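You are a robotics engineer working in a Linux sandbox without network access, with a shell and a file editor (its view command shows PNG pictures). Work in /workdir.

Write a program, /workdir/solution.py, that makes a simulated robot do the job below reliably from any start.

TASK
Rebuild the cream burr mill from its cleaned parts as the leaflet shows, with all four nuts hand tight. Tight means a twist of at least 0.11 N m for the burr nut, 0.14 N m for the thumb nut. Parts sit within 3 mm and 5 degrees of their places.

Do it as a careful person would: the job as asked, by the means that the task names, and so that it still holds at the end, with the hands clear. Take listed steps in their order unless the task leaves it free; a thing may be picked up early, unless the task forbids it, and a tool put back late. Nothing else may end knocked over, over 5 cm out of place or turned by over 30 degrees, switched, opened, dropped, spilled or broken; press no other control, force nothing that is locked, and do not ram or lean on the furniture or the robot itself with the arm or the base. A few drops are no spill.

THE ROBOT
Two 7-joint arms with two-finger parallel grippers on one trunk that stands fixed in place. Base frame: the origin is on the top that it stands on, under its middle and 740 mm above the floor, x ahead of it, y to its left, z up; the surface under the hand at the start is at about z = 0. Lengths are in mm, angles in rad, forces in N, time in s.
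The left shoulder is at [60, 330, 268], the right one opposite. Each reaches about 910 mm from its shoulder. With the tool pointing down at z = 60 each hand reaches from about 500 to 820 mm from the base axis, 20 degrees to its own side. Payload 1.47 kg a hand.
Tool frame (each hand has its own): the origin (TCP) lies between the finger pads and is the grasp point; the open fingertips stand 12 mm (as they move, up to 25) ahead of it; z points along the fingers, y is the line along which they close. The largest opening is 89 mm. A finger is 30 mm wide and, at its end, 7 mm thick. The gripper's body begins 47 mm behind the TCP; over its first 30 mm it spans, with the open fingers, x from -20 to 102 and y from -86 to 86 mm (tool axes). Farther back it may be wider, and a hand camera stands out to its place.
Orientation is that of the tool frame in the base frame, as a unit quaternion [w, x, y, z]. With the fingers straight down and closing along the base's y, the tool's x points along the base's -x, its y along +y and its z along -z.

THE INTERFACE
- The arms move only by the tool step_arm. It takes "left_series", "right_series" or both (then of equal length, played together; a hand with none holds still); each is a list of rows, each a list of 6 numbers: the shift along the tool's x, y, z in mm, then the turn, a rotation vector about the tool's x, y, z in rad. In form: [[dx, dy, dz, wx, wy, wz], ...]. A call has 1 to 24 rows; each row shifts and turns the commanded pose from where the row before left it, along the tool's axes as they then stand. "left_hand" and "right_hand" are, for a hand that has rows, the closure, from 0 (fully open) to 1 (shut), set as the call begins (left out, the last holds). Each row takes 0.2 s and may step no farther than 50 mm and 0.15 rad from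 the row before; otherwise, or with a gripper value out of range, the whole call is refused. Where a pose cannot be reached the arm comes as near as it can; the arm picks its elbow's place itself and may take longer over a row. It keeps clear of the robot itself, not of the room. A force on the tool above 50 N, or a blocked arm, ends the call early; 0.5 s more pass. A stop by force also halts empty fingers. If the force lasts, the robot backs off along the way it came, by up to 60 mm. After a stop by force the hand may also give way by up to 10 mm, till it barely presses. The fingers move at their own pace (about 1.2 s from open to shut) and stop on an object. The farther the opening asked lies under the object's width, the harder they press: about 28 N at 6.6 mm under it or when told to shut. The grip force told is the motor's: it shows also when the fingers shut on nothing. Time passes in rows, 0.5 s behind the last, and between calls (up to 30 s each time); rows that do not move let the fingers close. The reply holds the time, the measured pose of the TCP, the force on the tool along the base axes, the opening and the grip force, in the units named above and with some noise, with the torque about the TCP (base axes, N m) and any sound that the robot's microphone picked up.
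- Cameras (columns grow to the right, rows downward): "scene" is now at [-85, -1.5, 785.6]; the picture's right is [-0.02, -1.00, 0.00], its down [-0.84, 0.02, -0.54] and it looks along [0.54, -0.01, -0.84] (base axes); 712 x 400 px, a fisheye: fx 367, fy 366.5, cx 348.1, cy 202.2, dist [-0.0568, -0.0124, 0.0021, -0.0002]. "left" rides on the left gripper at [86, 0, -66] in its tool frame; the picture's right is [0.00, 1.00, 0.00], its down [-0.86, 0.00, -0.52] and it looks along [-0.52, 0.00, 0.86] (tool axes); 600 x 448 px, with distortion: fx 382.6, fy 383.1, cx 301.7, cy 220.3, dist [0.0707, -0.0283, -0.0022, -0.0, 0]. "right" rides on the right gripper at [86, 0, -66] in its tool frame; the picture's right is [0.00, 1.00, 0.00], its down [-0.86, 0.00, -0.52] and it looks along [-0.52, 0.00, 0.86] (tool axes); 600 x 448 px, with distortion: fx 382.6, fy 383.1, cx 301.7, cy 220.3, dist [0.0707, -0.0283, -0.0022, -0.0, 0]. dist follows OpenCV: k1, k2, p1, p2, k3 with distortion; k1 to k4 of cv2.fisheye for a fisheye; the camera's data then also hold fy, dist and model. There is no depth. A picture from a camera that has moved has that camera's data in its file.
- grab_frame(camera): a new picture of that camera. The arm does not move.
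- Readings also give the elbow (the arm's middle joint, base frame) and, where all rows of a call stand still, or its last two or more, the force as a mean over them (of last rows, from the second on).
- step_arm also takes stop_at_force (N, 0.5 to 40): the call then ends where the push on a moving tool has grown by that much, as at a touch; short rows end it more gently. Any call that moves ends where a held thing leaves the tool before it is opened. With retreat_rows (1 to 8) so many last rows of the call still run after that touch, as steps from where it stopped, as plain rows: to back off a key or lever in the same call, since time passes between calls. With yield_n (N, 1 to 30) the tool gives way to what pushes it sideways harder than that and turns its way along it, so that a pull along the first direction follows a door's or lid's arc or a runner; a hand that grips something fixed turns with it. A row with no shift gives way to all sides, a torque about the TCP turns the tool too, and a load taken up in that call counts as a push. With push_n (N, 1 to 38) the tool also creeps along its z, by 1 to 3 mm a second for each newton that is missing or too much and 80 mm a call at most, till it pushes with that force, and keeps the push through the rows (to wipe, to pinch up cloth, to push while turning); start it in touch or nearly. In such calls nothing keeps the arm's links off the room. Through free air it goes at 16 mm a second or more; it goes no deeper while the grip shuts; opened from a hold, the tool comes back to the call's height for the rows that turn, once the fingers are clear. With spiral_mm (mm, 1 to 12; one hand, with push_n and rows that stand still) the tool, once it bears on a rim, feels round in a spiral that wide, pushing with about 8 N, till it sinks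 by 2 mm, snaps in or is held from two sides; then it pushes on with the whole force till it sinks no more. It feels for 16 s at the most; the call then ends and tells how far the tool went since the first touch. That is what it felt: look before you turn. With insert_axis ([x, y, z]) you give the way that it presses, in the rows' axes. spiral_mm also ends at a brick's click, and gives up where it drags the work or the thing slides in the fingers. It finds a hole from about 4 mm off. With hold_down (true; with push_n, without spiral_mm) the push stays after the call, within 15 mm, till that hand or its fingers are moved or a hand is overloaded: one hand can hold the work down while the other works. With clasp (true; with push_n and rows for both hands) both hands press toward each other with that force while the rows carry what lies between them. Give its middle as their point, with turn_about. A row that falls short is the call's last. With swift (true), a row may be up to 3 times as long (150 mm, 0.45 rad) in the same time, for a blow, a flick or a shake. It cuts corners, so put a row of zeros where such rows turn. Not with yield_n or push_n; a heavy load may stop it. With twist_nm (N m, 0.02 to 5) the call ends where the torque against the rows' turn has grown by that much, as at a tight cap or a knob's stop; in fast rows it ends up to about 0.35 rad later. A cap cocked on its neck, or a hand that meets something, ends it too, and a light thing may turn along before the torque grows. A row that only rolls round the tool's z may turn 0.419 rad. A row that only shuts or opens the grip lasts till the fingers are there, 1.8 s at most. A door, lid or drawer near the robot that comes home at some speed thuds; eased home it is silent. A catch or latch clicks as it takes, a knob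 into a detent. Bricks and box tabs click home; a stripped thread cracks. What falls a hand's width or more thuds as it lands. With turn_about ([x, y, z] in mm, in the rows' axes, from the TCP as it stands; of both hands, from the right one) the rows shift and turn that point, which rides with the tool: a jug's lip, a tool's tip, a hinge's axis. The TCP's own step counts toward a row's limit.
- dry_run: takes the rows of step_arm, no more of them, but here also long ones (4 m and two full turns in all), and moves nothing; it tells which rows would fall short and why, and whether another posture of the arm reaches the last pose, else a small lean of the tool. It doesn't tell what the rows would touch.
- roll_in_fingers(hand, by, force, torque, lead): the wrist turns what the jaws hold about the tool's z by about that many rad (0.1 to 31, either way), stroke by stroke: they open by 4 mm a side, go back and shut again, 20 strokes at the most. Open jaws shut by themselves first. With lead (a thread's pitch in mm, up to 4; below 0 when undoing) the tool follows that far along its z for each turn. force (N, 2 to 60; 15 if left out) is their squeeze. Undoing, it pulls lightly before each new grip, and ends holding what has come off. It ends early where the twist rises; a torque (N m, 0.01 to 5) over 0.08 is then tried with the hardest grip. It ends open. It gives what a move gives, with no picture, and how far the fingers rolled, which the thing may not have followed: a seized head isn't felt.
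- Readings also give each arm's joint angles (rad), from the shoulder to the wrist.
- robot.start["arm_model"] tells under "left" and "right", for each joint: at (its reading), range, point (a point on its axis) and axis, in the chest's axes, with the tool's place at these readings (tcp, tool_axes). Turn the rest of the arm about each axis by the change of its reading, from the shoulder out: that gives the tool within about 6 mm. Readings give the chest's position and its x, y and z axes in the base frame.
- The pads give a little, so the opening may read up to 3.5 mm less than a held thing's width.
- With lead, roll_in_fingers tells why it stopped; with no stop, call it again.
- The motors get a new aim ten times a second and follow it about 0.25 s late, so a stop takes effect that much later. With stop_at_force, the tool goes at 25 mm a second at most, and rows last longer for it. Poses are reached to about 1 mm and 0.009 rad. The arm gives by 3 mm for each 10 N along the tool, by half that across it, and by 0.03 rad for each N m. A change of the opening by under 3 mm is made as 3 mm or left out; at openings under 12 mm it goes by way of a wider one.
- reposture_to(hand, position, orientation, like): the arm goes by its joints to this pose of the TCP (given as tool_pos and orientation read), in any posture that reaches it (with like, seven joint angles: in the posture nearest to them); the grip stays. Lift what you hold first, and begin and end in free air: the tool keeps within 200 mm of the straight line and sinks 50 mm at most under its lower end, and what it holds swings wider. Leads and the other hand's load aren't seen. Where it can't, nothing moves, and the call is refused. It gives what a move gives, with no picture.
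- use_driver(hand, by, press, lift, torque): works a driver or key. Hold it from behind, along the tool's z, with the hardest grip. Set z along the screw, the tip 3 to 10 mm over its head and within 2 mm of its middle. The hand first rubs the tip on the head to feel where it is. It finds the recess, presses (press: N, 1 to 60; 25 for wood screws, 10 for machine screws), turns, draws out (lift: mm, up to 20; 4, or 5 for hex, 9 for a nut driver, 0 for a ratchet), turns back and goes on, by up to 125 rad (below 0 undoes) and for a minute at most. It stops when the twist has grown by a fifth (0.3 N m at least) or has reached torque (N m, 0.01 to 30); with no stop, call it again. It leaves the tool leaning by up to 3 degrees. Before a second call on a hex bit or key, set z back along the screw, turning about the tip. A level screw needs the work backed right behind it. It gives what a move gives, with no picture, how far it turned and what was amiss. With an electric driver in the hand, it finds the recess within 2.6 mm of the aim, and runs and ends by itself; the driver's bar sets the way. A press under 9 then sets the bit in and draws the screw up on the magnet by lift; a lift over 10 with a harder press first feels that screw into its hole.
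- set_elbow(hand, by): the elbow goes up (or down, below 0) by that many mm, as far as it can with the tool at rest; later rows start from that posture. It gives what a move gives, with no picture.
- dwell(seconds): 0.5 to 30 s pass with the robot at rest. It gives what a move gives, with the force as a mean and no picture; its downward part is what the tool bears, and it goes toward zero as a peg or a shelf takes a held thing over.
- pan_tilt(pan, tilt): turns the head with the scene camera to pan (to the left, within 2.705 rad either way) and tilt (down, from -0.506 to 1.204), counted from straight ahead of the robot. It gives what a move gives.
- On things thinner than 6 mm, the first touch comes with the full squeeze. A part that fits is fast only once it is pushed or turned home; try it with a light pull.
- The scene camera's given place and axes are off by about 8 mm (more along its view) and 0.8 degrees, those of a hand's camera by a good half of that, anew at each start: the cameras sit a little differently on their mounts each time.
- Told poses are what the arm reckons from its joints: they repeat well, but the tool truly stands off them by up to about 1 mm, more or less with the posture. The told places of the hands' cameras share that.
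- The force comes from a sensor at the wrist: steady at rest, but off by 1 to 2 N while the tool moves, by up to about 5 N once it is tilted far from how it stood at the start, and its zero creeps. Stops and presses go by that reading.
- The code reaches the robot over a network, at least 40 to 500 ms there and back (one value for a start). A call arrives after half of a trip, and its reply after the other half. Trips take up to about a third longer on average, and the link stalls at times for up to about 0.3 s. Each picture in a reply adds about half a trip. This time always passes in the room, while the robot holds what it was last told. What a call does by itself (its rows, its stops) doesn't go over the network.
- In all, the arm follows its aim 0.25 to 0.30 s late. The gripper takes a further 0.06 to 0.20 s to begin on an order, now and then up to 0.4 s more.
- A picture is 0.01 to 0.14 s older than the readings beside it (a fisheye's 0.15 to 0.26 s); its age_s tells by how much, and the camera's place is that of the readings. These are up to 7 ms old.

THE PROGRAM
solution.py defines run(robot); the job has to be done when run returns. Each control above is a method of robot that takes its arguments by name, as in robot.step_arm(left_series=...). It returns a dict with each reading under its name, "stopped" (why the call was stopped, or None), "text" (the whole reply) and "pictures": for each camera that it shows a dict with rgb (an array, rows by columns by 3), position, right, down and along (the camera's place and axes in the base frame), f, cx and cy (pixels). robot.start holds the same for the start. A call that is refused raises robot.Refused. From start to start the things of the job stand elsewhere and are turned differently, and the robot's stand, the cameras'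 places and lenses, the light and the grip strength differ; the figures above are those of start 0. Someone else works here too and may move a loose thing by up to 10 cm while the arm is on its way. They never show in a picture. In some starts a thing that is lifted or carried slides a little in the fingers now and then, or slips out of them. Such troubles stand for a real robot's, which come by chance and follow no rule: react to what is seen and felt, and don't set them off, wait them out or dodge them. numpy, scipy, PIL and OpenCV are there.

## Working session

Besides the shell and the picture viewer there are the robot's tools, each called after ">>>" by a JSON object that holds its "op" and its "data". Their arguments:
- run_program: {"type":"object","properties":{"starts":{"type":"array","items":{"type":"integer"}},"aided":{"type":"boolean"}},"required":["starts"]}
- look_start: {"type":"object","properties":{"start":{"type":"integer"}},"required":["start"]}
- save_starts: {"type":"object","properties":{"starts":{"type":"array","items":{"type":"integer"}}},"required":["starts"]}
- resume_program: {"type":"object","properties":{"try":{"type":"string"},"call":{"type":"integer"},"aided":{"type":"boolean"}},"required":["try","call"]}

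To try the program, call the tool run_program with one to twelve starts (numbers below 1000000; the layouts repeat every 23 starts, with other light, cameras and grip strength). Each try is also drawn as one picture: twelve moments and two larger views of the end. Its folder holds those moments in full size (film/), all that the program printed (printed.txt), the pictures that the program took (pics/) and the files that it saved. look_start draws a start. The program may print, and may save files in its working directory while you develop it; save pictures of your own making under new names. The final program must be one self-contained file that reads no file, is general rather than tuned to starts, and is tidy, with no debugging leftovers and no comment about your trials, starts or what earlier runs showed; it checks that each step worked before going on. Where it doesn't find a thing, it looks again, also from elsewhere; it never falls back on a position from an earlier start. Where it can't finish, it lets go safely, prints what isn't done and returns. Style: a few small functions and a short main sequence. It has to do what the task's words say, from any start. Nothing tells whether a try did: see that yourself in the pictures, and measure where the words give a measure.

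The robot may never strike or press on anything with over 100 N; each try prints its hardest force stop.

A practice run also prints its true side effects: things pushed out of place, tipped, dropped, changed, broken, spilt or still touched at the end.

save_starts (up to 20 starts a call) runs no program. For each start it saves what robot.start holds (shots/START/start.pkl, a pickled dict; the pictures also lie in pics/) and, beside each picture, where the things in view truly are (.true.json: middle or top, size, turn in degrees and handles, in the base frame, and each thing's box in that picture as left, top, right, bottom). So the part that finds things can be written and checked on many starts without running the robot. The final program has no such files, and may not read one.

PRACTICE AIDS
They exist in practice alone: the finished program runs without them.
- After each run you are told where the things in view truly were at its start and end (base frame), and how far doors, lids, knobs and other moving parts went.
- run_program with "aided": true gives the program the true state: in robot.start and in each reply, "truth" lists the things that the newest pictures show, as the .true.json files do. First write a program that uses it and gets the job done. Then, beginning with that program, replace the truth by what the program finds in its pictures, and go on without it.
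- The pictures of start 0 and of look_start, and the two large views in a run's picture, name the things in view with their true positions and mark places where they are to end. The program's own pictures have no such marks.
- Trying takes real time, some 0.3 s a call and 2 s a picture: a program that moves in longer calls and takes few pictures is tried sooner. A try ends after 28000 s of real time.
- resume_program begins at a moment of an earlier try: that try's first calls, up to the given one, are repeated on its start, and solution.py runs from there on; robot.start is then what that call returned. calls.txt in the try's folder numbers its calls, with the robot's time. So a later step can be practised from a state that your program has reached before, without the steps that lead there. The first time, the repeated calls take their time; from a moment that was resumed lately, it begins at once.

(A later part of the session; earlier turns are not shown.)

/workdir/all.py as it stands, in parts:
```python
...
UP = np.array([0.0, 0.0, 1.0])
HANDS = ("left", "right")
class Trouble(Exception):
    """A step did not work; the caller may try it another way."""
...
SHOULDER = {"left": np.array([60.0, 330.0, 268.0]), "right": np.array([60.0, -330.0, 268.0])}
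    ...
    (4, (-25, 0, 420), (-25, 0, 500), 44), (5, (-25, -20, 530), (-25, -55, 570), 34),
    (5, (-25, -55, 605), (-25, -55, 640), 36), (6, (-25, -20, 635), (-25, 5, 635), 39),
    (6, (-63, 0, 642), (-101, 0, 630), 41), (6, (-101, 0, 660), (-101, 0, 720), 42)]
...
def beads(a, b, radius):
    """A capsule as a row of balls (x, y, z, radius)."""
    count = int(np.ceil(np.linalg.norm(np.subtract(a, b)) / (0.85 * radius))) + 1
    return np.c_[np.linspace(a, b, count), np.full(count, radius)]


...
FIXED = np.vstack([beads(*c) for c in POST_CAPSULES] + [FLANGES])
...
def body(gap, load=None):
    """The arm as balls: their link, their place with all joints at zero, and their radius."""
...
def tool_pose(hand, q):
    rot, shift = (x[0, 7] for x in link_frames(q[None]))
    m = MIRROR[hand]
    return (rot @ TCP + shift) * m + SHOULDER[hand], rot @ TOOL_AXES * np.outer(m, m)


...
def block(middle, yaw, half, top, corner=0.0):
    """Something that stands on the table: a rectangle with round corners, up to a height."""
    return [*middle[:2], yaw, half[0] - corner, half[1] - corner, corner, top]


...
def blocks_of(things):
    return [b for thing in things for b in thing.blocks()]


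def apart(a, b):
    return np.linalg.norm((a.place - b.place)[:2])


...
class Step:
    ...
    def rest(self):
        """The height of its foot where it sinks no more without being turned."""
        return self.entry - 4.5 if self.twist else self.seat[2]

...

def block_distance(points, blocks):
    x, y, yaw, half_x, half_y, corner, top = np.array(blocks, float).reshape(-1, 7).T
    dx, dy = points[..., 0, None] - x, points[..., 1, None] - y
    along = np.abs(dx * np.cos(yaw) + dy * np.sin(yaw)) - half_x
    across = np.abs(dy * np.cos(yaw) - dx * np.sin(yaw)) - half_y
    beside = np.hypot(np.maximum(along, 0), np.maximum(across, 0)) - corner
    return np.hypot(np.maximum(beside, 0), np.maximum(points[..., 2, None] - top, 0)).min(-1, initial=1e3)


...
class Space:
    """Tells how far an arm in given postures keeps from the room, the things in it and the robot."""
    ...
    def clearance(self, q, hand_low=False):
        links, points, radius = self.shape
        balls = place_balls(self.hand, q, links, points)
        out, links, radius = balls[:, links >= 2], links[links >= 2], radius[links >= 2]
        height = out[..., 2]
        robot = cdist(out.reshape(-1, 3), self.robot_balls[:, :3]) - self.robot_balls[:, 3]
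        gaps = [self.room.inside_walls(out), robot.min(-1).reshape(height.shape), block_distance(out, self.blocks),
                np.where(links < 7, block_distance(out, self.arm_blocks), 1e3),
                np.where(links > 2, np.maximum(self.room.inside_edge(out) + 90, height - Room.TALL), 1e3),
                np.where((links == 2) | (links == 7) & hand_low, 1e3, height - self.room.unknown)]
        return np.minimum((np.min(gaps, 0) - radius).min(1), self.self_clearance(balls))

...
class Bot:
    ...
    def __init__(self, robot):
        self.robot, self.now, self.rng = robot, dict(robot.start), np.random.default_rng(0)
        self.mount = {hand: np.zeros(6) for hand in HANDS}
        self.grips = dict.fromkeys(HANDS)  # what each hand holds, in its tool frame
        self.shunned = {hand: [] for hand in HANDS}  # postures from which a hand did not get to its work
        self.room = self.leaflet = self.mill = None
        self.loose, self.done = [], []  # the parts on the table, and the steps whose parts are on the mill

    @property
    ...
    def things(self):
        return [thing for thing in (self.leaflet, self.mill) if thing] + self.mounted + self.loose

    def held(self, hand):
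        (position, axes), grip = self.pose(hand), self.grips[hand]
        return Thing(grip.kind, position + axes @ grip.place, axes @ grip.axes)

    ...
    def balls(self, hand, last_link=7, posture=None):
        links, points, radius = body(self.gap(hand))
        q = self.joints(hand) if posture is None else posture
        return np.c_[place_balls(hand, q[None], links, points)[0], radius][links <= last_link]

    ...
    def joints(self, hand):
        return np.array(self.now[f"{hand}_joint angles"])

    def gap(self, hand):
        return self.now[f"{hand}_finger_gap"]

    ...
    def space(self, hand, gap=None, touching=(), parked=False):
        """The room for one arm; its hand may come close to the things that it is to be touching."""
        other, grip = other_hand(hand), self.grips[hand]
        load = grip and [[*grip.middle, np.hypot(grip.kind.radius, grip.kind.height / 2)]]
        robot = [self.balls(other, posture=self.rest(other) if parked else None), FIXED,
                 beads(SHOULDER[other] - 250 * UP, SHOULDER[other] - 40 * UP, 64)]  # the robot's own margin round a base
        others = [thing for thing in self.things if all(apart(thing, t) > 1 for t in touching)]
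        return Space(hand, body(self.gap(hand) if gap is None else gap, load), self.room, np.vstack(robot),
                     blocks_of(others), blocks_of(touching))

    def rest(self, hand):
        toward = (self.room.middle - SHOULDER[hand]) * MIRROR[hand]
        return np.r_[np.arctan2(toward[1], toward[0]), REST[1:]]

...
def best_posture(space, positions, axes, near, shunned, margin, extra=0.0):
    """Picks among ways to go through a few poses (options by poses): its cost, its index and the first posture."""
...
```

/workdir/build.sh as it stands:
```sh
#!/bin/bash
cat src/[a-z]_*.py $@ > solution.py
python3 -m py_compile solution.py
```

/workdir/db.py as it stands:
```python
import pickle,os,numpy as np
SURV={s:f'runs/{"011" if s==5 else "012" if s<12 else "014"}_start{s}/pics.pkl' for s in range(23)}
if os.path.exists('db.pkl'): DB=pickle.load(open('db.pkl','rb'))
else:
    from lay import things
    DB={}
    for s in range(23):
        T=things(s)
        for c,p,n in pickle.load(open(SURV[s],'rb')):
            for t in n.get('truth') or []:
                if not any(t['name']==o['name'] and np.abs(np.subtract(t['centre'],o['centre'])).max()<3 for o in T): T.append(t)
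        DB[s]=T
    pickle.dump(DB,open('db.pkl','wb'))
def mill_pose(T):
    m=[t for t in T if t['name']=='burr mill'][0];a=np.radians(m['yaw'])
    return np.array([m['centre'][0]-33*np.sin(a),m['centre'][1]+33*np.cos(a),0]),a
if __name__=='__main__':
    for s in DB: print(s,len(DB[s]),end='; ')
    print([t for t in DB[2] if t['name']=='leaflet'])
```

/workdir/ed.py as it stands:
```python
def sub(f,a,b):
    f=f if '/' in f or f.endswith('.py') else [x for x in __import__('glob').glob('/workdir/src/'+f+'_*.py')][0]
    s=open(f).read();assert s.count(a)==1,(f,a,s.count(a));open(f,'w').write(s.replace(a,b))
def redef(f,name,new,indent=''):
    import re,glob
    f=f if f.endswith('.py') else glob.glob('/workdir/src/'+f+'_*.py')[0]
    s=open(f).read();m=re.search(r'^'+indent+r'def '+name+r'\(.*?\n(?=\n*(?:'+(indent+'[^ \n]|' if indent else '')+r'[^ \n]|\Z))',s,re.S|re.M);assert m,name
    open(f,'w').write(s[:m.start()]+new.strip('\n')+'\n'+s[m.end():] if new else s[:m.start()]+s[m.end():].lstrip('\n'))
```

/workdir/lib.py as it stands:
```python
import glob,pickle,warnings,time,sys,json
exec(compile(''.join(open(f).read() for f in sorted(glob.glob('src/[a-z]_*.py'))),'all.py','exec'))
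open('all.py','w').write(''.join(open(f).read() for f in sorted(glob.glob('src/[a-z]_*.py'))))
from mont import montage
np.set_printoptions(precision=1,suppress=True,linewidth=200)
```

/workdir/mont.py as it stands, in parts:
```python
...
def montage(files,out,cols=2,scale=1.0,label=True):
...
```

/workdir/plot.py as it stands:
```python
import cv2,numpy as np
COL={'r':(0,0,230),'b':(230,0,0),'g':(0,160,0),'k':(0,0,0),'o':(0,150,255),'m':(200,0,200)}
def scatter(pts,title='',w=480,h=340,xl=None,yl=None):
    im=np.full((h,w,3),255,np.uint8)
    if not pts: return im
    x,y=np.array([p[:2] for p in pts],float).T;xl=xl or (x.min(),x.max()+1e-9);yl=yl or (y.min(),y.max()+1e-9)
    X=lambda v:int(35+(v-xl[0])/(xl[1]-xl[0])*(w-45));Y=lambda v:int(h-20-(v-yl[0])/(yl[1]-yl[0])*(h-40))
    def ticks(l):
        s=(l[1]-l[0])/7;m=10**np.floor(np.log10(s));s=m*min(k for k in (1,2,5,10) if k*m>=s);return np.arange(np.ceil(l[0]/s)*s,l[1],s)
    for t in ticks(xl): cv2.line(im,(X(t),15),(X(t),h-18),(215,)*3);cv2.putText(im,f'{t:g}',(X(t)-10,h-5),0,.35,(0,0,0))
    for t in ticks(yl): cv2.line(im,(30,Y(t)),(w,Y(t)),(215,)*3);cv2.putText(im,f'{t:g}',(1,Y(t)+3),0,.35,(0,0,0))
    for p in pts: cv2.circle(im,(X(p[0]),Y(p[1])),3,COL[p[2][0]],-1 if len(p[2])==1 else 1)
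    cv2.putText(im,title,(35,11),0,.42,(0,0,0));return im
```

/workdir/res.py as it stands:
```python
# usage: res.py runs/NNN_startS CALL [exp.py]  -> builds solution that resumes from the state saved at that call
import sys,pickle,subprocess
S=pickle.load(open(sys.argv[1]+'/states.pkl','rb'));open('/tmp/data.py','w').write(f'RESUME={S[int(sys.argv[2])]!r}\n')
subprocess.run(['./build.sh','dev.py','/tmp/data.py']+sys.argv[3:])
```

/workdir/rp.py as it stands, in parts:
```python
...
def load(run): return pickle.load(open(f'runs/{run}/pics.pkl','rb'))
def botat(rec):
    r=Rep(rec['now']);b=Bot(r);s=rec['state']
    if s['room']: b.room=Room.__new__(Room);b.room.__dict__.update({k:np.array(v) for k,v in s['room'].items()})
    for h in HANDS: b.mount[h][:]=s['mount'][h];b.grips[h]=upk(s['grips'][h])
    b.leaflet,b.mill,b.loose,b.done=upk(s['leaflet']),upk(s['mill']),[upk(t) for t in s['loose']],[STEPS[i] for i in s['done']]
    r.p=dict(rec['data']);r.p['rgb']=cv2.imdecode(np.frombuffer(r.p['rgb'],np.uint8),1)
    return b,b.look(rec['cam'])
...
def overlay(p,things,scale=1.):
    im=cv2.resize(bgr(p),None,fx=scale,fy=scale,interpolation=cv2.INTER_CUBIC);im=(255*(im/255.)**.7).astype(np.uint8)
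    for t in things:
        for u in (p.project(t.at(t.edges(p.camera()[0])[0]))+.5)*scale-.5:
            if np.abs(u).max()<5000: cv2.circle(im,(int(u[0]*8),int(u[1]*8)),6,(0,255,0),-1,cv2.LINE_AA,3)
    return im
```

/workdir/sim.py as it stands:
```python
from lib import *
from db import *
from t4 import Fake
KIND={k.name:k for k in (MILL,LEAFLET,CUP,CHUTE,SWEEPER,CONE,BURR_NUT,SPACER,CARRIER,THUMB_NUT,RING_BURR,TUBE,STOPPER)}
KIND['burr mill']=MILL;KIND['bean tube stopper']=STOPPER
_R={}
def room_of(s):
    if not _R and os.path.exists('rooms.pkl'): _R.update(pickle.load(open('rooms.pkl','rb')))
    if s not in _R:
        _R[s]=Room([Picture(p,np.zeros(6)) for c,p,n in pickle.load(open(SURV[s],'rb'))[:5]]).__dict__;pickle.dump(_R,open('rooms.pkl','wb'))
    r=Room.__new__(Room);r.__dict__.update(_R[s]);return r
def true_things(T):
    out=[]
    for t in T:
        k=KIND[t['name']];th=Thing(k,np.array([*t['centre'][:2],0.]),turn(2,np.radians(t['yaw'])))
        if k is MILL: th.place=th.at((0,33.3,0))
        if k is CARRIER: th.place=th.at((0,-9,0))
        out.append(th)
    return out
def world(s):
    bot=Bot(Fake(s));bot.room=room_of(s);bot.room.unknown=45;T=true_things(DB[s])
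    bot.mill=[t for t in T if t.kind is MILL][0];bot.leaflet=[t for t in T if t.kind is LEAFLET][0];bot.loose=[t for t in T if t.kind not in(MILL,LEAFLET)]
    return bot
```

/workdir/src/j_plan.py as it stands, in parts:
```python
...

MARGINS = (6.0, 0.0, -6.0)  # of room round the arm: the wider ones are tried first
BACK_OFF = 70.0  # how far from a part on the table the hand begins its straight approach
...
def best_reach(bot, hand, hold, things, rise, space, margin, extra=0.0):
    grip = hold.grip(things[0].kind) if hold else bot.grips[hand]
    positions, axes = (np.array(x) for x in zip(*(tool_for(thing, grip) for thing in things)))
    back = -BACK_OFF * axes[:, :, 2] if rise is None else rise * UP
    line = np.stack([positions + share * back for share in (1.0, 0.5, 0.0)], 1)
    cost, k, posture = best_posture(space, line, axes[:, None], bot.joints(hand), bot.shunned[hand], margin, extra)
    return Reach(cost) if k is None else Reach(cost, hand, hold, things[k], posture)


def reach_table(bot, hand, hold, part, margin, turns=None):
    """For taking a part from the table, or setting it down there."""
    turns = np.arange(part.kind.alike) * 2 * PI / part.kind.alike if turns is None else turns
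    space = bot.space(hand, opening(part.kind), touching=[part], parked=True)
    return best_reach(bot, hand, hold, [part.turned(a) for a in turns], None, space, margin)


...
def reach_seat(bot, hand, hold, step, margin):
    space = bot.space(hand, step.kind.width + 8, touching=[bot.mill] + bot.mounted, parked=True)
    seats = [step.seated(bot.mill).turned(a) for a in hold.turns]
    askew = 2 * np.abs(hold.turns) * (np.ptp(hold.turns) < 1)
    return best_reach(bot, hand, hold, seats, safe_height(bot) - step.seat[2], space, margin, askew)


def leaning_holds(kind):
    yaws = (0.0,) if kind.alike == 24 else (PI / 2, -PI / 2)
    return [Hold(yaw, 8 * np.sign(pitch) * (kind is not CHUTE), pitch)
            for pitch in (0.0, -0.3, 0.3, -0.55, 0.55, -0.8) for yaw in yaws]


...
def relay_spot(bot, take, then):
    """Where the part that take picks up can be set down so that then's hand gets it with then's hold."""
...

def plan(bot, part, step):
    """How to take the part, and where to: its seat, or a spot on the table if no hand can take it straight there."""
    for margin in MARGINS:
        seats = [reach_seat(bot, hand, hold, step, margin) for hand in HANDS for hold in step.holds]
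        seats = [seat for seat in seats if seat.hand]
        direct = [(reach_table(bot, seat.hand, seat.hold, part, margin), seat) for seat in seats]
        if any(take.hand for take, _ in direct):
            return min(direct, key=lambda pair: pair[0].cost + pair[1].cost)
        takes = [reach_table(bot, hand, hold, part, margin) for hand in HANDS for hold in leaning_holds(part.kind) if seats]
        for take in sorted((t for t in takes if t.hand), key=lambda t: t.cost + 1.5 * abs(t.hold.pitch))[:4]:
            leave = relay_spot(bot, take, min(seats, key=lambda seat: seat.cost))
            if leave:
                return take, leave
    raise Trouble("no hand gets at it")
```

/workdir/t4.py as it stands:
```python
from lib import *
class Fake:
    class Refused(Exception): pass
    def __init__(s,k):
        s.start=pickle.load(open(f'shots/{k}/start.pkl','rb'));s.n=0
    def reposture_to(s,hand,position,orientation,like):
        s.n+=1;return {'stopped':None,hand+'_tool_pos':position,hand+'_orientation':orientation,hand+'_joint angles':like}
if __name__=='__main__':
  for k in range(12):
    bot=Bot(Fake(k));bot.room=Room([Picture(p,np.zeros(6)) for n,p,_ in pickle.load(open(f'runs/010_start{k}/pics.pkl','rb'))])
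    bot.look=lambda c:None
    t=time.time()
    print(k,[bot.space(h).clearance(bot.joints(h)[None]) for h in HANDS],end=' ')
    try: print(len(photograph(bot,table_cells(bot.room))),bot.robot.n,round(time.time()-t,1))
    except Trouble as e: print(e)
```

```bash
cd /workdir && cat z3.py; cat f2.py; cat ed.py
```

```text
from lib import *
from plot import scatter
R=pickle.load(open('selfc.pkl','rb'));S=[]
def groups(gap):
    l,pts,r=body(gap);t=(pts-TCP)@TOOL_AXES
    g=np.where(l<7,np.clip(l,3,6)-3,np.where(t[:,0]>40,4,np.where(t[:,0]<-30,5,np.where(r==36,6,np.where(r==20,7,8)))))
    return l,pts,r,g,t
ON=['L3','L4','L5','L6','cam','box','body','link','fing'];TN=['low0','mid0','top0','L1','L2','flange','post','rod']
for name,why,gap,p,ax,yaw,pitch,qr,k in R:
    if k==1 or k!=99 and 'meet' not in why: continue
    Q=postures('left',p[None],ax[None])[0];Q=Q[(np.abs(Q[:,2])<1.2)&(np.abs(Q[:,4])<1.2)&(Q[:,5]>-.3)&(Q[:,1]>-1)]
    if not len(Q): continue
    q=Q[np.abs(Q[:,[2,4]]).sum(1).argmin()];l,pts,r,g,t=groups(gap);A=place_balls('left',q[None],l,pts)[0];m=l>=3
    l2,p2,r2=body(89);B=place_balls('right',qr[None],l2,p2)[0];k2=l2<=2
    B=np.vstack([np.c_[B,r2][k2],FIXED]);tg=np.r_[np.where(l2[k2]==0,np.digitize(B[:k2.sum(),2],(70,200)),l2[k2]+2),np.where(FIXED[:,3]==16,5,np.where(FIXED[:,3]==22,7,6))]
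    d=cdist(A[m],B[:,:3])-r[m,None]-B[:,3]
    M=np.array([[d[g[m]==i][:,tg==j].min() for j in range(8)] for i in range(9)])
    S.append((name,why,gap,M,k==99,p,yaw,pitch))
M=np.array([s[3] for s in S]);ok=np.array([s[4] for s in S]);oth=np.array([s[0]=='other' for s in S]);gap=np.array([s[2] for s in S])
print('raw other',np.percentile(M.min((1,2))[oth&~ok],[2,10,50,90,98]),'post',np.percentile(M.min((1,2))[~oth&~ok],[2,10,50,90,98]))
def c(x): 
    e=x[:9]+np.outer(gap<50,np.eye(9)[7])*x[17]
    return (M-e[:,:,None]-x[9:17]).reshape(len(M),-1)
def f(x,T):
    d=c(x);s=-T*np.log(np.exp(-(d-d.min(1,keepdims=True))/T).sum(1))+d.min(1)
    return np.r_[np.where(ok,np.minimum(s,0),s),.05*x]
x=np.zeros(18)
for T in (8,4,1,.3): x=least_squares(f,x,args=(T,),loss='soft_l1',f_scale=3).x
print(dict(zip(ON+TN+['closed'],x.round().tolist())));r=c(x).min(1)
print('res other',np.percentile(r[oth&~ok],[2,10,50,90,98]),'post',np.percentile(r[~oth&~ok],[2,10,50,90,98]))
a=c(x).argmin(1);w=np.array(['other arm' in s[1] for s in S])
for k,n in Counter(a[~ok]).most_common(16): m=(a==k)&~ok;print(ON[k//8],TN[k%8],n,'arm',w[m].sum(),np.percentile(r[m],[10,50,90]))
from sim import *
from multiprocessing import Pool
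def one(s):
    bot=world(s);out=[];t0=time.time();hs=''
    if len(bot.loose)!=15: return
    for st in STEPS:
        part=min((p for p in bot.loose if p.kind is st.kind),key=lambda p:apart(p,bot.mill))
        try:
            take,leave=plan(bot,part,st)
            if leave.thing.place[2]==0:
                sp=bot.space(take.hand,opening(st.kind),touching=[part],parked=True);c=take.cost
                out.append(f'{st.kind.name[:5]}:{take.hand[0]} p{take.hold.pitch} c{c:.1f}')
                part.place,part.axes=leave.thing.place,leave.thing.axes;take,leave=plan(bot,part,st);assert leave.thing.place[2]>0
            hs+=take.hand[0]
            if take.cost+leave.cost>3.2: out.append(f'[{st.kind.name[:5]} {take.cost:.1f}+{leave.cost:.1f}]')
        except Trouble as e: out.append(f'!!{st.kind.name}');hs+='!'
        bot.loose.remove(part);bot.done.append(st)
    print(s,hs,' '.join(out),f'{time.time()-t0:.0f}s',flush=True)
if __name__=='__main__': Pool(2).map(one,range(23),1)
def sub(f,a,b):
    f=f if '/' in f or f.endswith('.py') else [x for x in __import__('glob').glob('/workdir/src/'+f+'_*.py')][0]
    s=open(f).read();assert s.count(a)==1,(f,a,s.count(a));open(f,'w').write(s.replace(a,b))
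def redef(f,name,new,indent=''):
    import re,glob
    f=f if f.endswith('.py') else glob.glob('/workdir/src/'+f+'_*.py')[0]
    s=open(f).read();m=re.search(r'^'+indent+r'def '+name+r'\(.*?\n(?=\n*(?:'+(indent+'[^ \n]|' if indent else '')+r'[^ \n]|\Z))',s,re.S|re.M);assert m,name
    open(f,'w').write(s[:m.start()]+new.strip('\n')+'\n'+s[m.end():] if new else s[:m.start()]+s[m.end():].lstrip('\n'))
```

```bash
cd /workdir
python3 z3.py; python3 - <<'E'
from ed import *
sub('b',"(5, (-25, -55, 605), (-25, -55, 640), 36), (6, (-25, -20, 635), (-25, 5, 635), 39),","(5, (-25, -55, 605), (-25, -55, 640), 36), (6, (-25, -20, 635), (-25, 45, 635), 39),")
E
cat lib.py; python3 z3.py; cat z4.py
```

```text
raw other [-0.3  2.5 14.3 29.9 41.3] post [-39.8 -32.5 -20.3  -5.4   1.3]
{'L3': 0.0, 'L4': 0.0, 'L5': 44.0, 'L6': 0.0, 'cam': -2.0, 'box': 0.0, 'body': -3.0, 'link': 3.0, 'fing': 5.0, 'low0': 31.0, 'mid0': 16.0, 'top0': 16.0, 'L1': 12.0, 'L2': 5.0, 'flange': 0.0, 'post': -30.0, 'rod': -9.0, 'closed': 7.0}
res other [-9.6 -5.6 -0.1  6.5 10. ] post [-10.   -8.3   0.5  13.7  23.5]
link low0 94 arm 12 [-6.8  1.   6.7]
L6 L2 73 arm 73 [-5.2 -1.   5.2]
cam mid0 55 arm 13 [-7.8 -0.3  5.6]
link post 54 arm 0 [-8.7 -1.2  7. ]
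link mid0 30 arm 11 [-4.8 -0.8  4. ]
cam rod 29 arm 0 [-5.5 -0.5  7.4]
box mid0 26 arm 4 [-3.2  0.8  5.6]
cam L2 25 arm 25 [-5.3 -0.8  6.6]
cam low0 24 arm 5 [-6.4  0.2  3.7]
link L2 23 arm 23 [-4.7  2.4  9.2]
cam top0 18 arm 18 [-3.3 -1.1  9.3]
link rod 17 arm 0 [-2.4  7.1 22.6]
link top0 16 arm 16 [-6.  -2.5  0.5]
body post 14 arm 0 [-10.8  -0.2  12.4]
link L1 12 arm 12 [-6.  -1.9  3.6]
body L2 11 arm 11 [-3.  -1.3  4.4]
import glob,pickle,warnings,time,sys,json
exec(compile(''.join(open(f).read() for f in sorted(glob.glob('src/[a-z]_*.py'))),'all.py','exec'))
open('all.py','w').write(''.join(open(f).read() for f in sorted(glob.glob('src/[a-z]_*.py'))))
from mont import montage
np.set_printoptions(precision=1,suppress=True,linewidth=200)
raw other [-4.3  0.8 11.1 24.1 33.4] post [-42.7 -32.8 -20.3  -5.6  -1.5]
{'L3': 0.0, 'L4': 0.0, 'L5': 0.0, 'L6': -0.0, 'cam': 1.0, 'box': 2.0, 'body': 0.0, 'link': 7.0, 'fing': 9.0, 'low0': 28.0, 'mid0': 13.0, 'top0': 13.0, 'L1': 4.0, 'L2': 4.0, 'flange': 0.0, 'post': -33.0, 'rod': -12.0, 'closed': 6.0}
res other [-9.7 -6.1  0.1  6.4  9.9] post [-11.2  -8.3   0.5  12.4  23.4]
L6 L2 107 arm 88 [-5.7  0.2  6.1]
link low0 83 arm 12 [-6.5  1.4  7.1]
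cam mid0 55 arm 13 [-7.7 -0.   5.8]
link post 54 arm 0 [-8.4 -1.6  7. ]
link L2 34 arm 34 [-6.6  0.1  7.5]
cam L2 32 arm 32 [-4.8 -0.8  6.6]
link mid0 29 arm 10 [-4.1 -0.7  3.8]
cam rod 29 arm 0 [-5.5 -0.5  7.3]
cam low0 20 arm 4 [-6.3  0.4  4.6]
cam top0 18 arm 18 [-2.5 -0.3 10.6]
link rod 18 arm 0 [-2.7  4.4 18.9]
box mid0 17 arm 4 [-2.7  0.4  6.4]
link top0 16 arm 16 [-5.5 -2.   0.9]
body L2 13 arm 13 [-4.9 -2.6  5.7]
body post 13 arm 0 [-10.9   0.3  12.9]
fing low0 10 arm 1 [-10.2  -2.1   2.3]
exec(open('z3.py').read().split("ON=[")[0])
import re,ast
qr=np.array([0.24, -0.45, -0.0, 1.09, -0.02, 0.61, 0.01]);last=None
for l in open('runs/026_start2/log.txt'):
    if 'out of reach' in l:
        q=np.array(ast.literal_eval(re.search(r' q (\[.*?\])',l).group(1)))
        if last is not None and np.abs(q-last).max()<.03: continue
        last=q;la,pts,r,g,t=groups(31);A=place_balls('left',q[None],la,pts)[0];B=place_balls('right',qr[None],la,pts)[0]
        d=cdist(A,B)-r[:,None]-r
        Am=place_balls('left',q[None],la,pts*(1,-1,1))[0];dm=cdist(Am,B)-r[:,None]-r
        print(l.split()[0],q,'L5',[d[g==2][:,la==k].min().round().item() for k in range(3)],'L5m',[dm[g==2][:,la==k].min().round().item() for k in range(3)],'L6',[d[g==3][:,la==k].min().round().item() for k in range(3)],'link',d[g==7][:,la==0].min().round(),'fing',d[g==8][:,la==0].min().round(),'body',d[g==6][:,la==0].min().round(),'box',d[g==5][:,la==0].min().round())
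# nearest samples of the probe set
for name,why,gap,p,ax,yaw,pitch,qr,k in R:
    if name=='other' and k>1 and pitch==0 and np.hypot(*(p[:2]-(172,-380)))<38: print(why[19:29],gap,p,round(np.degrees(wrap(yaw-np.arctan2(p[1]+330,p[0]-60)))),round(np.hypot(p[1]+330,p[0]-60)))
```

```bash
cd /workdir && python3 - <<'E'
from ed import *
sub('f','''        robot = [self.balls(other, posture=self.rest(other) if parked else None), FIXED,
                 beads(SHOULDER[other] - 250 * UP, SHOULDER[other] - 40 * UP, 64)]  # the robot's own margin round a base
        others = [thing for thing in self.things if all(apart(thing, t) > 1 for t in touching)]
        return Space(hand, body(self.gap(hand) if gap is None else gap, load), self.room, np.vstack(robot),
                     blocks_of(others), blocks_of(touching))''','''        robot = np.vstack([self.balls(other, posture=self.rest(other) if parked else None) + (0, 0, 0, 5), FIXED])
        others = [thing for thing in self.things if all(apart(thing, t) > 1 for t in touching)]
        return Space(hand, body(self.gap(hand) if gap is None else gap, load), self.room, robot,
                     blocks_of(others), blocks_of(touching))''')
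sub('e','''                np.where(links < 7, block_distance(out, self.arm_blocks), 1e3),''','''                np.where(links < 7, block_distance(out, self.arm_blocks), 1e3),
                np.where(links > 4, block_distance(out, BASES), 1e3),''')
sub('e','''def block_distance(points, blocks):''','''BASES = [block(shoulder, 0, (radius, radius), top, radius)  # the robot keeps its hands this far from the arms' bases
         for shoulder in SHOULDER.values() for radius, top in ((86, 60), (69, 240))]


def block_distance(points, blocks):''')
sub('j','''    cost, k, posture = best_posture(space, line, axes[:, None], bot.joints(hand), bot.shunned[hand], margin, extra)
''','''    failed = [q for q in bot.shunned[hand] if np.linalg.norm((tool_pose(hand, q)[0] - things[0].place)[:2]) < 100]
    cost, k, posture = best_posture(space, line, axes[:, None], bot.joints(hand), failed, margin + 7 * len(failed), extra)
''')
redef('j','plan','''
def plan(bot, part, step):
    """How to take the part, and where to: its seat, or a spot on the table if no hand can take it straight there."""
    ways = ([reach_seat(bot, hand, hold, step, margin) for hand in HANDS for hold in step.holds] for margin in MARGINS)
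    seats = next(filter(None, ([seat for seat in way if seat.hand] for way in ways)), [])
    for margin in MARGINS if seats else ():
        direct = [(reach_table(bot, seat.hand, seat.hold, part, margin), seat) for seat in seats]
        if any(take.hand for take, _ in direct):
            return min(direct, key=lambda pair: pair[0].cost + pair[1].cost)
        takes = [reach_table(bot, hand, hold, part, margin) for hand in HANDS for hold in leaning_holds(part.kind)]
        for take in sorted((t for t in takes if t.hand), key=lambda t: t.cost + 1.5 * abs(t.hold.pitch))[:4]:
            leave = relay_spot(bot, take, min(seats, key=lambda seat: seat.cost))
            if leave:
                return take, leave
    bot.shunned = {hand: [] for hand in HANDS}
    raise Trouble("no hand gets at it")
''')
E
sed -i 's/^MARGINS = (6.0, 0.0, -6.0)/MARGINS = (6.0, 0.0, -6.0, -12.0)/' src/j_plan.py; cat sim.py; time python3 f2.py
```

```text
from lib import *
from db import *
from t4 import Fake
KIND={k.name:k for k in (MILL,LEAFLET,CUP,CHUTE,SWEEPER,CONE,BURR_NUT,SPACER,CARRIER,THUMB_NUT,RING_BURR,TUBE,STOPPER)}
KIND['burr mill']=MILL;KIND['bean tube stopper']=STOPPER
_R={}
def room_of(s):
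    if not _R and os.path.exists('rooms.pkl'): _R.update(pickle.load(open('rooms.pkl','rb')))
    if s not in _R:
        _R[s]=Room([Picture(p,np.zeros(6)) for c,p,n in pickle.load(open(SURV[s],'rb'))[:5]]).__dict__;pickle.dump(_R,open('rooms.pkl','wb'))
    r=Room.__new__(Room);r.__dict__.update(_R[s]);return r
def true_things(T):
    out=[]
    for t in T:
        k=KIND[t['name']];th=Thing(k,np.array([*t['centre'][:2],0.]),turn(2,np.radians(t['yaw'])))
        if k is MILL: th.place=th.at((0,33.3,0))
        if k is CARRIER: th.place=th.at((0,-9,0))
        out.append(th)
    return out
def world(s):
    bot=Bot(Fake(s));bot.room=room_of(s);bot.room.unknown=45;T=true_things(DB[s])
    bot.mill=[t for t in T if t.kind is MILL][0];bot.leaflet=[t for t in T if t.kind is LEAFLET][0];bot.loose=[t for t in T if t.kind not in(MILL,LEAFLET)]
    return bot
1 llllllllrrlrrlr chute:l p0.3 c2.1 sweep:r p0.55 c1.5 space:r p0.3 c0.7 space:r p0.55 c1.3 8s
0 rrllllrrrllrrrl sweep:l p0.3 c2.0 cone :r p0.3 c1.2 stopp:r p0.55 c1.0 10s
2 lllllrlrrrrrlrr space:r p0.55 c1.5 ring :l p-0.3 c0.4 5s
3 rrlllrrrrrrrrll space:r p0.3 c1.9 5s
4 lllllllrlrrrrlr sweep:l p0.3 c1.7 4s
6 rlllrllrrrrlrlr dosin:l p0.55 c0.7 burr :l p0.3 c0.4 stopp:r p0.3 c1.3 7s
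5 rrrrlllrlllrlrl cone :r p0.55 c1.6 [burr  2.0+2.5] space:l p0.0 c0.3 [thumb 2.4+1.5] thumb:l p0.0 c0.3 bean :l p0.55 c1.1 10s
7 lrlllrrrrlllrll [thumb 3.9+0.2] 3s
9 rrrrrrrlrrrlrrr dosin:l p0.3 c1.4 sweep:l p0.0 c1.0 space:l p0.0 c0.3 space:l p0.0 c0.3 burr :l p0.0 c0.4 thumb:l p0.0 c0.2 ring :l p0.0 c0.2 9s
8 lrrrrrrllrlllrl cone :l p0.3 c1.3 space:l p0.55 c2.0 thumb:l p0.55 c1.4 13s
10 rrlllrrrrrrrlll  3s
12 llrlrrllrlllllr stopp:l p0.55 c1.4 4s
11 lllllllrllrrrrr chute:l p0.0 c1.1 cone :r p0.55 c1.7 burr :r p0.55 c2.0 burr :r p0.3 c0.9 7s
13 lllrlrrrrrrrllr chute:l p-0.3 c1.2 space:l p0.3 c1.3 ring :r p0.3 c0.6 5s
14 lllllrlrlrrrllr chute:l p0.3 c1.8 ring :r p0.55 c0.4 4s
15 lllllrrrllrrlrl chute:l p0.3 c0.9 burr :l p0.55 c1.2 4s
16 rlrrlrrrrrllrrl sweep:l p0.55 c1.4 space:l p0.55 c0.8 bean :l p0.3 c0.8 6s
17 lrllrllllllllll  4s
18 lllllllrllrrrlr cone :l p0.55 c2.0 5s
19 rllllllllllrlll stopp:l p0.55 c1.4 4s
21 lllrlllrlllllll  3s
20 rrrllrrrrllrrrr thumb:l p-0.8 c2.9 bean :l p0.55 c1.7 stopp:l p0.3 c0.9 6s
22 lllllllllllllll space:r p0.0 c0.3 thumb:l p-0.3 c0.6 thumb:r p0.0 c0.4 5s
real	1m7.395s
user	2m7.493s
sys	0m4.539s
```

```bash
cd /workdir && python3 - <<'E'
from ed import *
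sub('f','''        self.room = self.leaflet = self.mill = None
''','''        self.room = self.leaflet = self.mill = None
        self.last_seen = np.zeros(3)  # where the part in work last stood on the table
''')
E
python3 res.py runs/024_start2 536
```

```text
(no output)
```

>>> {"op": "resume_program", "data": {"try": "024_start2", "call": 536, "aided": true}}

```text
start 2: the program ran to its end; ended at 1138 s after 76 calls; force stops 0; side effects: none; picture: runs/028_start2/film.png
truly, at the start (base frame, mm): burr mill middle [416.0, -218.0, 86.0], turned -106.0 degrees; dosing cup middle [135.0, -108.0, 26.0], turned -9.0 degrees; chute middle [544.0, -63.0, 17.0], turned 77.0 degrees; sweeper wheel middle [317.0, -91.0, 7.0], turned -90.0 degrees; cone burr middle [184.0, -222.0, 10.0], turned 46.0 degrees; burr carrier middle [354.0, -415.0, 8.0], turned 48.0 degrees; spacer middle [448.0, -506.0, 8.0], turned 155.0 degrees; bean tube middle [422.0, 234.0, 35.0], turned -76.0 degrees; bean tube stopper middle [328.0, 176.0, 15.0], turned 106.0 degrees; burr nut middle [177.0, 42.0, 9.0], turned 14.0 degrees; thumb nut middle [374.0, -593.0, 13.0], turned 116.0 degrees; thumb nut middle [363.0, -646.0, 13.0], turned 77.0 degrees; leaflet middle [583.0, -607.0, 133.0], turned -93.0 degrees
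truly, at the end (base frame, mm): burr mill middle [416.0, -218.0, 86.0], turned -106.0 degrees; dosing cup middle [356.0, -202.0, 40.0], turned -125.0 degrees; chute middle [371.0, -206.0, 92.0], turned -106.0 degrees; sweeper wheel middle [447.0, -227.0, 132.0], turned -91.0 degrees; cone burr middle [448.0, -228.0, 149.0], turned 87.0 degrees; burr carrier middle [354.0, -415.0, 8.0], turned 48.0 degrees; ring burr middle [232.0, -391.0, 11.0], turned 110.0 degrees; spacer middle [168.0, -386.0, 8.0], turned -153.0 degrees; spacer middle [175.0, -603.0, 8.0], turned -117.0 degrees; bean tube middle [422.0, 234.0, 35.0], turned -76.0 degrees; bean tube stopper middle [328.0, 176.0, 15.0], turned 106.0 degrees; burr nut middle [447.0, -227.0, 168.0], turned 133.0 degrees; thumb nut middle [374.0, -593.0, 13.0], turned 116.0 degrees; leaflet middle [583.0, -607.0, 133.0], turned -93.0 degrees
spacer: it is not where it was; trying again
spacer: it is not where it was; trying again
spacer: it stands otherwise than it seemed; trying again
spacer: it stands otherwise than it seemed; trying again
spacer: it is not where it was; trying again
spacer: it stands otherwise than it seemed; trying again
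```

```bash
cd /workdir && cat runs/028_start2/ev.txt; cat rp.py; cat mont.py
```

```text
536 STEP 6 spacer t=999 real=2
536  take right pitch 0.55 cost 1.3 [ 171.6 -382.8]
540   spot 4.0 e(0.5,0.6,0.0) 0.64/0.72 c0.29
542   spot 6.6 e(-5.9,1.9,0.0) 0.37/0.28 c0.33
545   x spotted it is not where it was
546   x take it is not where it was
546   x carry_out it is not where it was
553 STEP 6 spacer t=1030 real=21
553  take right pitch 0.55 cost 1.5 [ 170.7 -382.4]
559   spot 3.8 e(0.5,0.5,0.0) 0.62/0.78 c0.37
562   spot 8.3 e(-7.7,2.3,-0.0) 0.34/0.28 c0.27
565   x spotted it is not where it was
566   x take it is not where it was
566   x carry_out it is not where it was
574 STEP 6 spacer t=1069 real=45
574  take right pitch 0.55 cost 1.5 [ 172.  -382.1]
580   spot 5.9 e(-0.8,0.4,-0.0) 0.64/0.71 c0.34
583   spot 11.6 e(-12.0,3.3,-0.0) 0.38/0.25 c0.13
584   x take it stands otherwise than it seemed
584   x carry_out it stands otherwise than it seemed
584 STEP 6 spacer t=1090 real=56
584  take right pitch 0.55 cost 1.7 [ 156.  -382.7]
587   spot 14.5 e(2.0,-0.5,-0.0) 0.56/0.88 c0.30
587   x take it stands otherwise than it seemed
587   x carry_out it stands otherwise than it seemed
587 STEP 6 spacer t=1093 real=60
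587  take right pitch 0.55 cost 1.1 [ 170.  -386.5]
590   spot 1.9 e(0.9,1.0,-0.0) 0.64/0.75 c0.26
593   spot 8.7 e(-7.8,2.2,-0.0) 0.40/0.26 c0.27
596   x spotted it is not where it was
597   x take it is not where it was
597   x carry_out it is not where it was
603 STEP 6 spacer t=1118 real=77
603  take right pitch 0.55 cost 1.5 [ 171.8 -382.8]
609   spot 5.2 e(-0.5,0.2,0.0) 0.67/0.69 c0.31
611   spot 10.8 e(-11.0,3.1,0.0) 0.44/0.26 c0.19
612   x take it stands otherwise than it seemed
612   x carry_out it stands otherwise than it seemed
612 END real=90 cpu=7
from pv import *
import glob
KINDS={k.name:k for k in (MILL,LEAFLET,CUP,CHUTE,SWEEPER,CONE,BURR_NUT,SPACER,CARRIER,THUMB_NUT,RING_BURR,TUBE,STOPPER)}
def upk(t): return t and Thing(KINDS[t[0]],np.array(t[1]),np.array(t[2]))
class Rep:
    Refused=Exception
    def __init__(s,n): s.start=n
    def grab_frame(s,camera): return {'pictures':{camera:s.p}}
def load(run): return pickle.load(open(f'runs/{run}/pics.pkl','rb'))
def botat(rec):
    r=Rep(rec['now']);b=Bot(r);s=rec['state']
    if s['room']: b.room=Room.__new__(Room);b.room.__dict__.update({k:np.array(v) for k,v in s['room'].items()})
    for h in HANDS: b.mount[h][:]=s['mount'][h];b.grips[h]=upk(s['grips'][h])
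    b.leaflet,b.mill,b.loose,b.done=upk(s['leaflet']),upk(s['mill']),[upk(t) for t in s['loose']],[STEPS[i] for i in s['done']]
    r.p=dict(rec['data']);r.p['rgb']=cv2.imdecode(np.frombuffer(r.p['rgb'],np.uint8),1)
    return b,b.look(rec['cam'])
def at(P,n): return botat(min(P,key=lambda r:abs(r['n']-n)))
def bgr(p): return p.rgb[...,::-1].copy()
def overlay(p,things,scale=1.):
    im=cv2.resize(bgr(p),None,fx=scale,fy=scale,interpolation=cv2.INTER_CUBIC);im=(255*(im/255.)**.7).astype(np.uint8)
    for t in things:
        for u in (p.project(t.at(t.edges(p.camera()[0])[0]))+.5)*scale-.5:
            if np.abs(u).max()<5000: cv2.circle(im,(int(u[0]*8),int(u[1]*8)),6,(0,255,0),-1,cv2.LINE_AA,3)
    return im
import sys,cv2,numpy as np
def montage(files,out,cols=2,scale=1.0,label=True):
    ims=[cv2.imread(f) if isinstance(f,str) else f for f in files]
    ims=[cv2.resize(i,None,fx=scale,fy=scale,interpolation=cv2.INTER_CUBIC if scale>1 else cv2.INTER_AREA) for i in ims]
    h=max(i.shape[0] for i in ims); w=max(i.shape[1] for i in ims)
    rows=(len(ims)+cols-1)//cols
    M=np.zeros((rows*h,cols*w,3),np.uint8)
    for k,i in enumerate(ims):
        if label and isinstance(files[k],str):
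            cv2.putText(i,'/'.join(files[k].split('/')[-3:]).replace('pics/','')[-30:],(3,12),0,0.4,(0,255,255),1)
        M[k//cols*h:k//cols*h+i.shape[0],k%cols*w:k%cols*w+i.shape[1]]=i
    cv2.imwrite(out,M)
if __name__=='__main__':
    montage(sys.argv[4:],sys.argv[1],int(sys.argv[2]),float(sys.argv[3]))
```

```bash
cd /workdir && cat > v.py <<'E'
# usage: v.py RUN n1 n2 ... : crops round the gripper's work zone with truth overlay (red) of things in view
from rp import *
from sim import true_things
def view(run,ns,scale=1.,crop=None,cols=3,extra=None):
    P=load(run);ims=[]
    for n in ns:
        rec=min(P,key=lambda r:abs(r['n']-n));b,p=botat(rec)
        th=[b.held(rec['cam'])] if rec['cam'] in HANDS and b.grips[rec['cam']] else []
        im=overlay(p,th+(extra(b,p) if extra else []),scale)
        if crop: x0,y0,x1,y1=(int(c*scale) for c in crop);im=im[y0:y1,x0:x1].copy()
        cv2.putText(im,str(rec['n']),(3,14),0,.5,(0,255,255),1);ims.append(im)
    montage(ims,'/tmp/v.png',cols)
if __name__=='__main__': view(sys.argv[1],[int(a) for a in sys.argv[2:]],1.5,(180,130,420,400))
E
python3 v.py 028_start2 540 542 545 && sed -n 1,12p runs/028_start2/log.txt | cut -c1-260
```

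```text
537 1000.8 step_arm {'right_series': (1, [0.0, 0.0, 0.0, 0.0, 0.0, 0.0]), 'right_hand': 0.651685393258427} [  0.   46.4 225.5] F [-0.3  0.   0.1] Tz 0.0 gap 31.3 0.1 q [0.2, -0.09, 0.01, 2.15, -0.01, 1.07, 0.49] 
538 1002.5 reposture_to {'hand': 'right'} [103.4  11.6 253.3] F [-0.3  0.1  0.2] Tz 0.01 gap 31.3 0.2 q [0.01, -0.32, -0.0, 2.29, -0.01, 1.2, 0.45] 
539 1004.9 reposture_to {'hand': 'right'} [ 213.1 -394.6   92.8] F [-0.2  0.   0.2] Tz 0.01 gap 31.3 0.0 q [-0.2, -0.33, -0.15, 2.79, -0.09, 1.23, -0.02] 
540 grab_frame {'camera': 'right'} 
541 1008.4 step_arm {'right_series': (5, [-2.78, 2.66, 49.55, -0.0, -0.0, 0.0]), 'stop_at_force': 6} [ 184.6 -389.8   52.4] F [-0.1  0.2  0.2] Tz 0.02 gap 31.3 0.2 q [-0.22, -0.29, -0.17, 2.92, -0.11, 1.06, -0.02] 
542 grab_frame {'camera': 'right'} 
543 1010.9 step_arm {'right_series': (3, [-4.93, 0.3, 22.5, -0.0, 0.0, 0.0]), 'stop_at_force': 6} [ 169.3 -385.6   35.6] F [-0.1  0.2  0.2] Tz 0.02 gap 31.3 0.1 q [-0.23, -0.28, -0.18, 2.98, -0.13, 0.98, -0.01] 
544 1012.9 step_arm {'right_series': (2, [-0.21, 0.42, 2.88, -0.0, -0.0, -0.01]), 'stop_at_force': 4} [ 167.5 -385.2   33.5] F [-0.3  0.1  0.3] Tz 0.01 gap 31.3 0.0 q [-0.22, -0.27, -0.17, 2.99, -0.13, 0.97, -0.0] 
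545 grab_frame {'camera': 'right'} 
546 1017.3 step_arm {'right_series': (4, [-0.05, 0.49, -74.5, 0.0, 0.0, 0.0]), 'stop_at_force': 10} [ 204.6 -395.1   96.8] F [-0.2  0.   0.2] Tz 0.02 gap 31.3 0.0 q [-0.21, -0.37, -0.15, 2.82, -0.1, 1.25, -0.01] 
547 1019.9 reposture_to {'hand': 'right'} [ 475.3 -409.2  319.9] F [-0.6  0.2  0.3] Tz 0.0 gap 31.3 0.1 q [-0.06, -0.4, -0.1, 2.25, -0.07, 1.03, -0.01] 
548 1022.5 reposture_to {'hand': 'right'} [ 541.8 -325.6  687.7] F [-0.9  0.   0.1] Tz 0.0 gap 31.3 0.0 q [0.08, -0.42, -0.05, 1.67, -0.04, 0.82, -0.0] 
```

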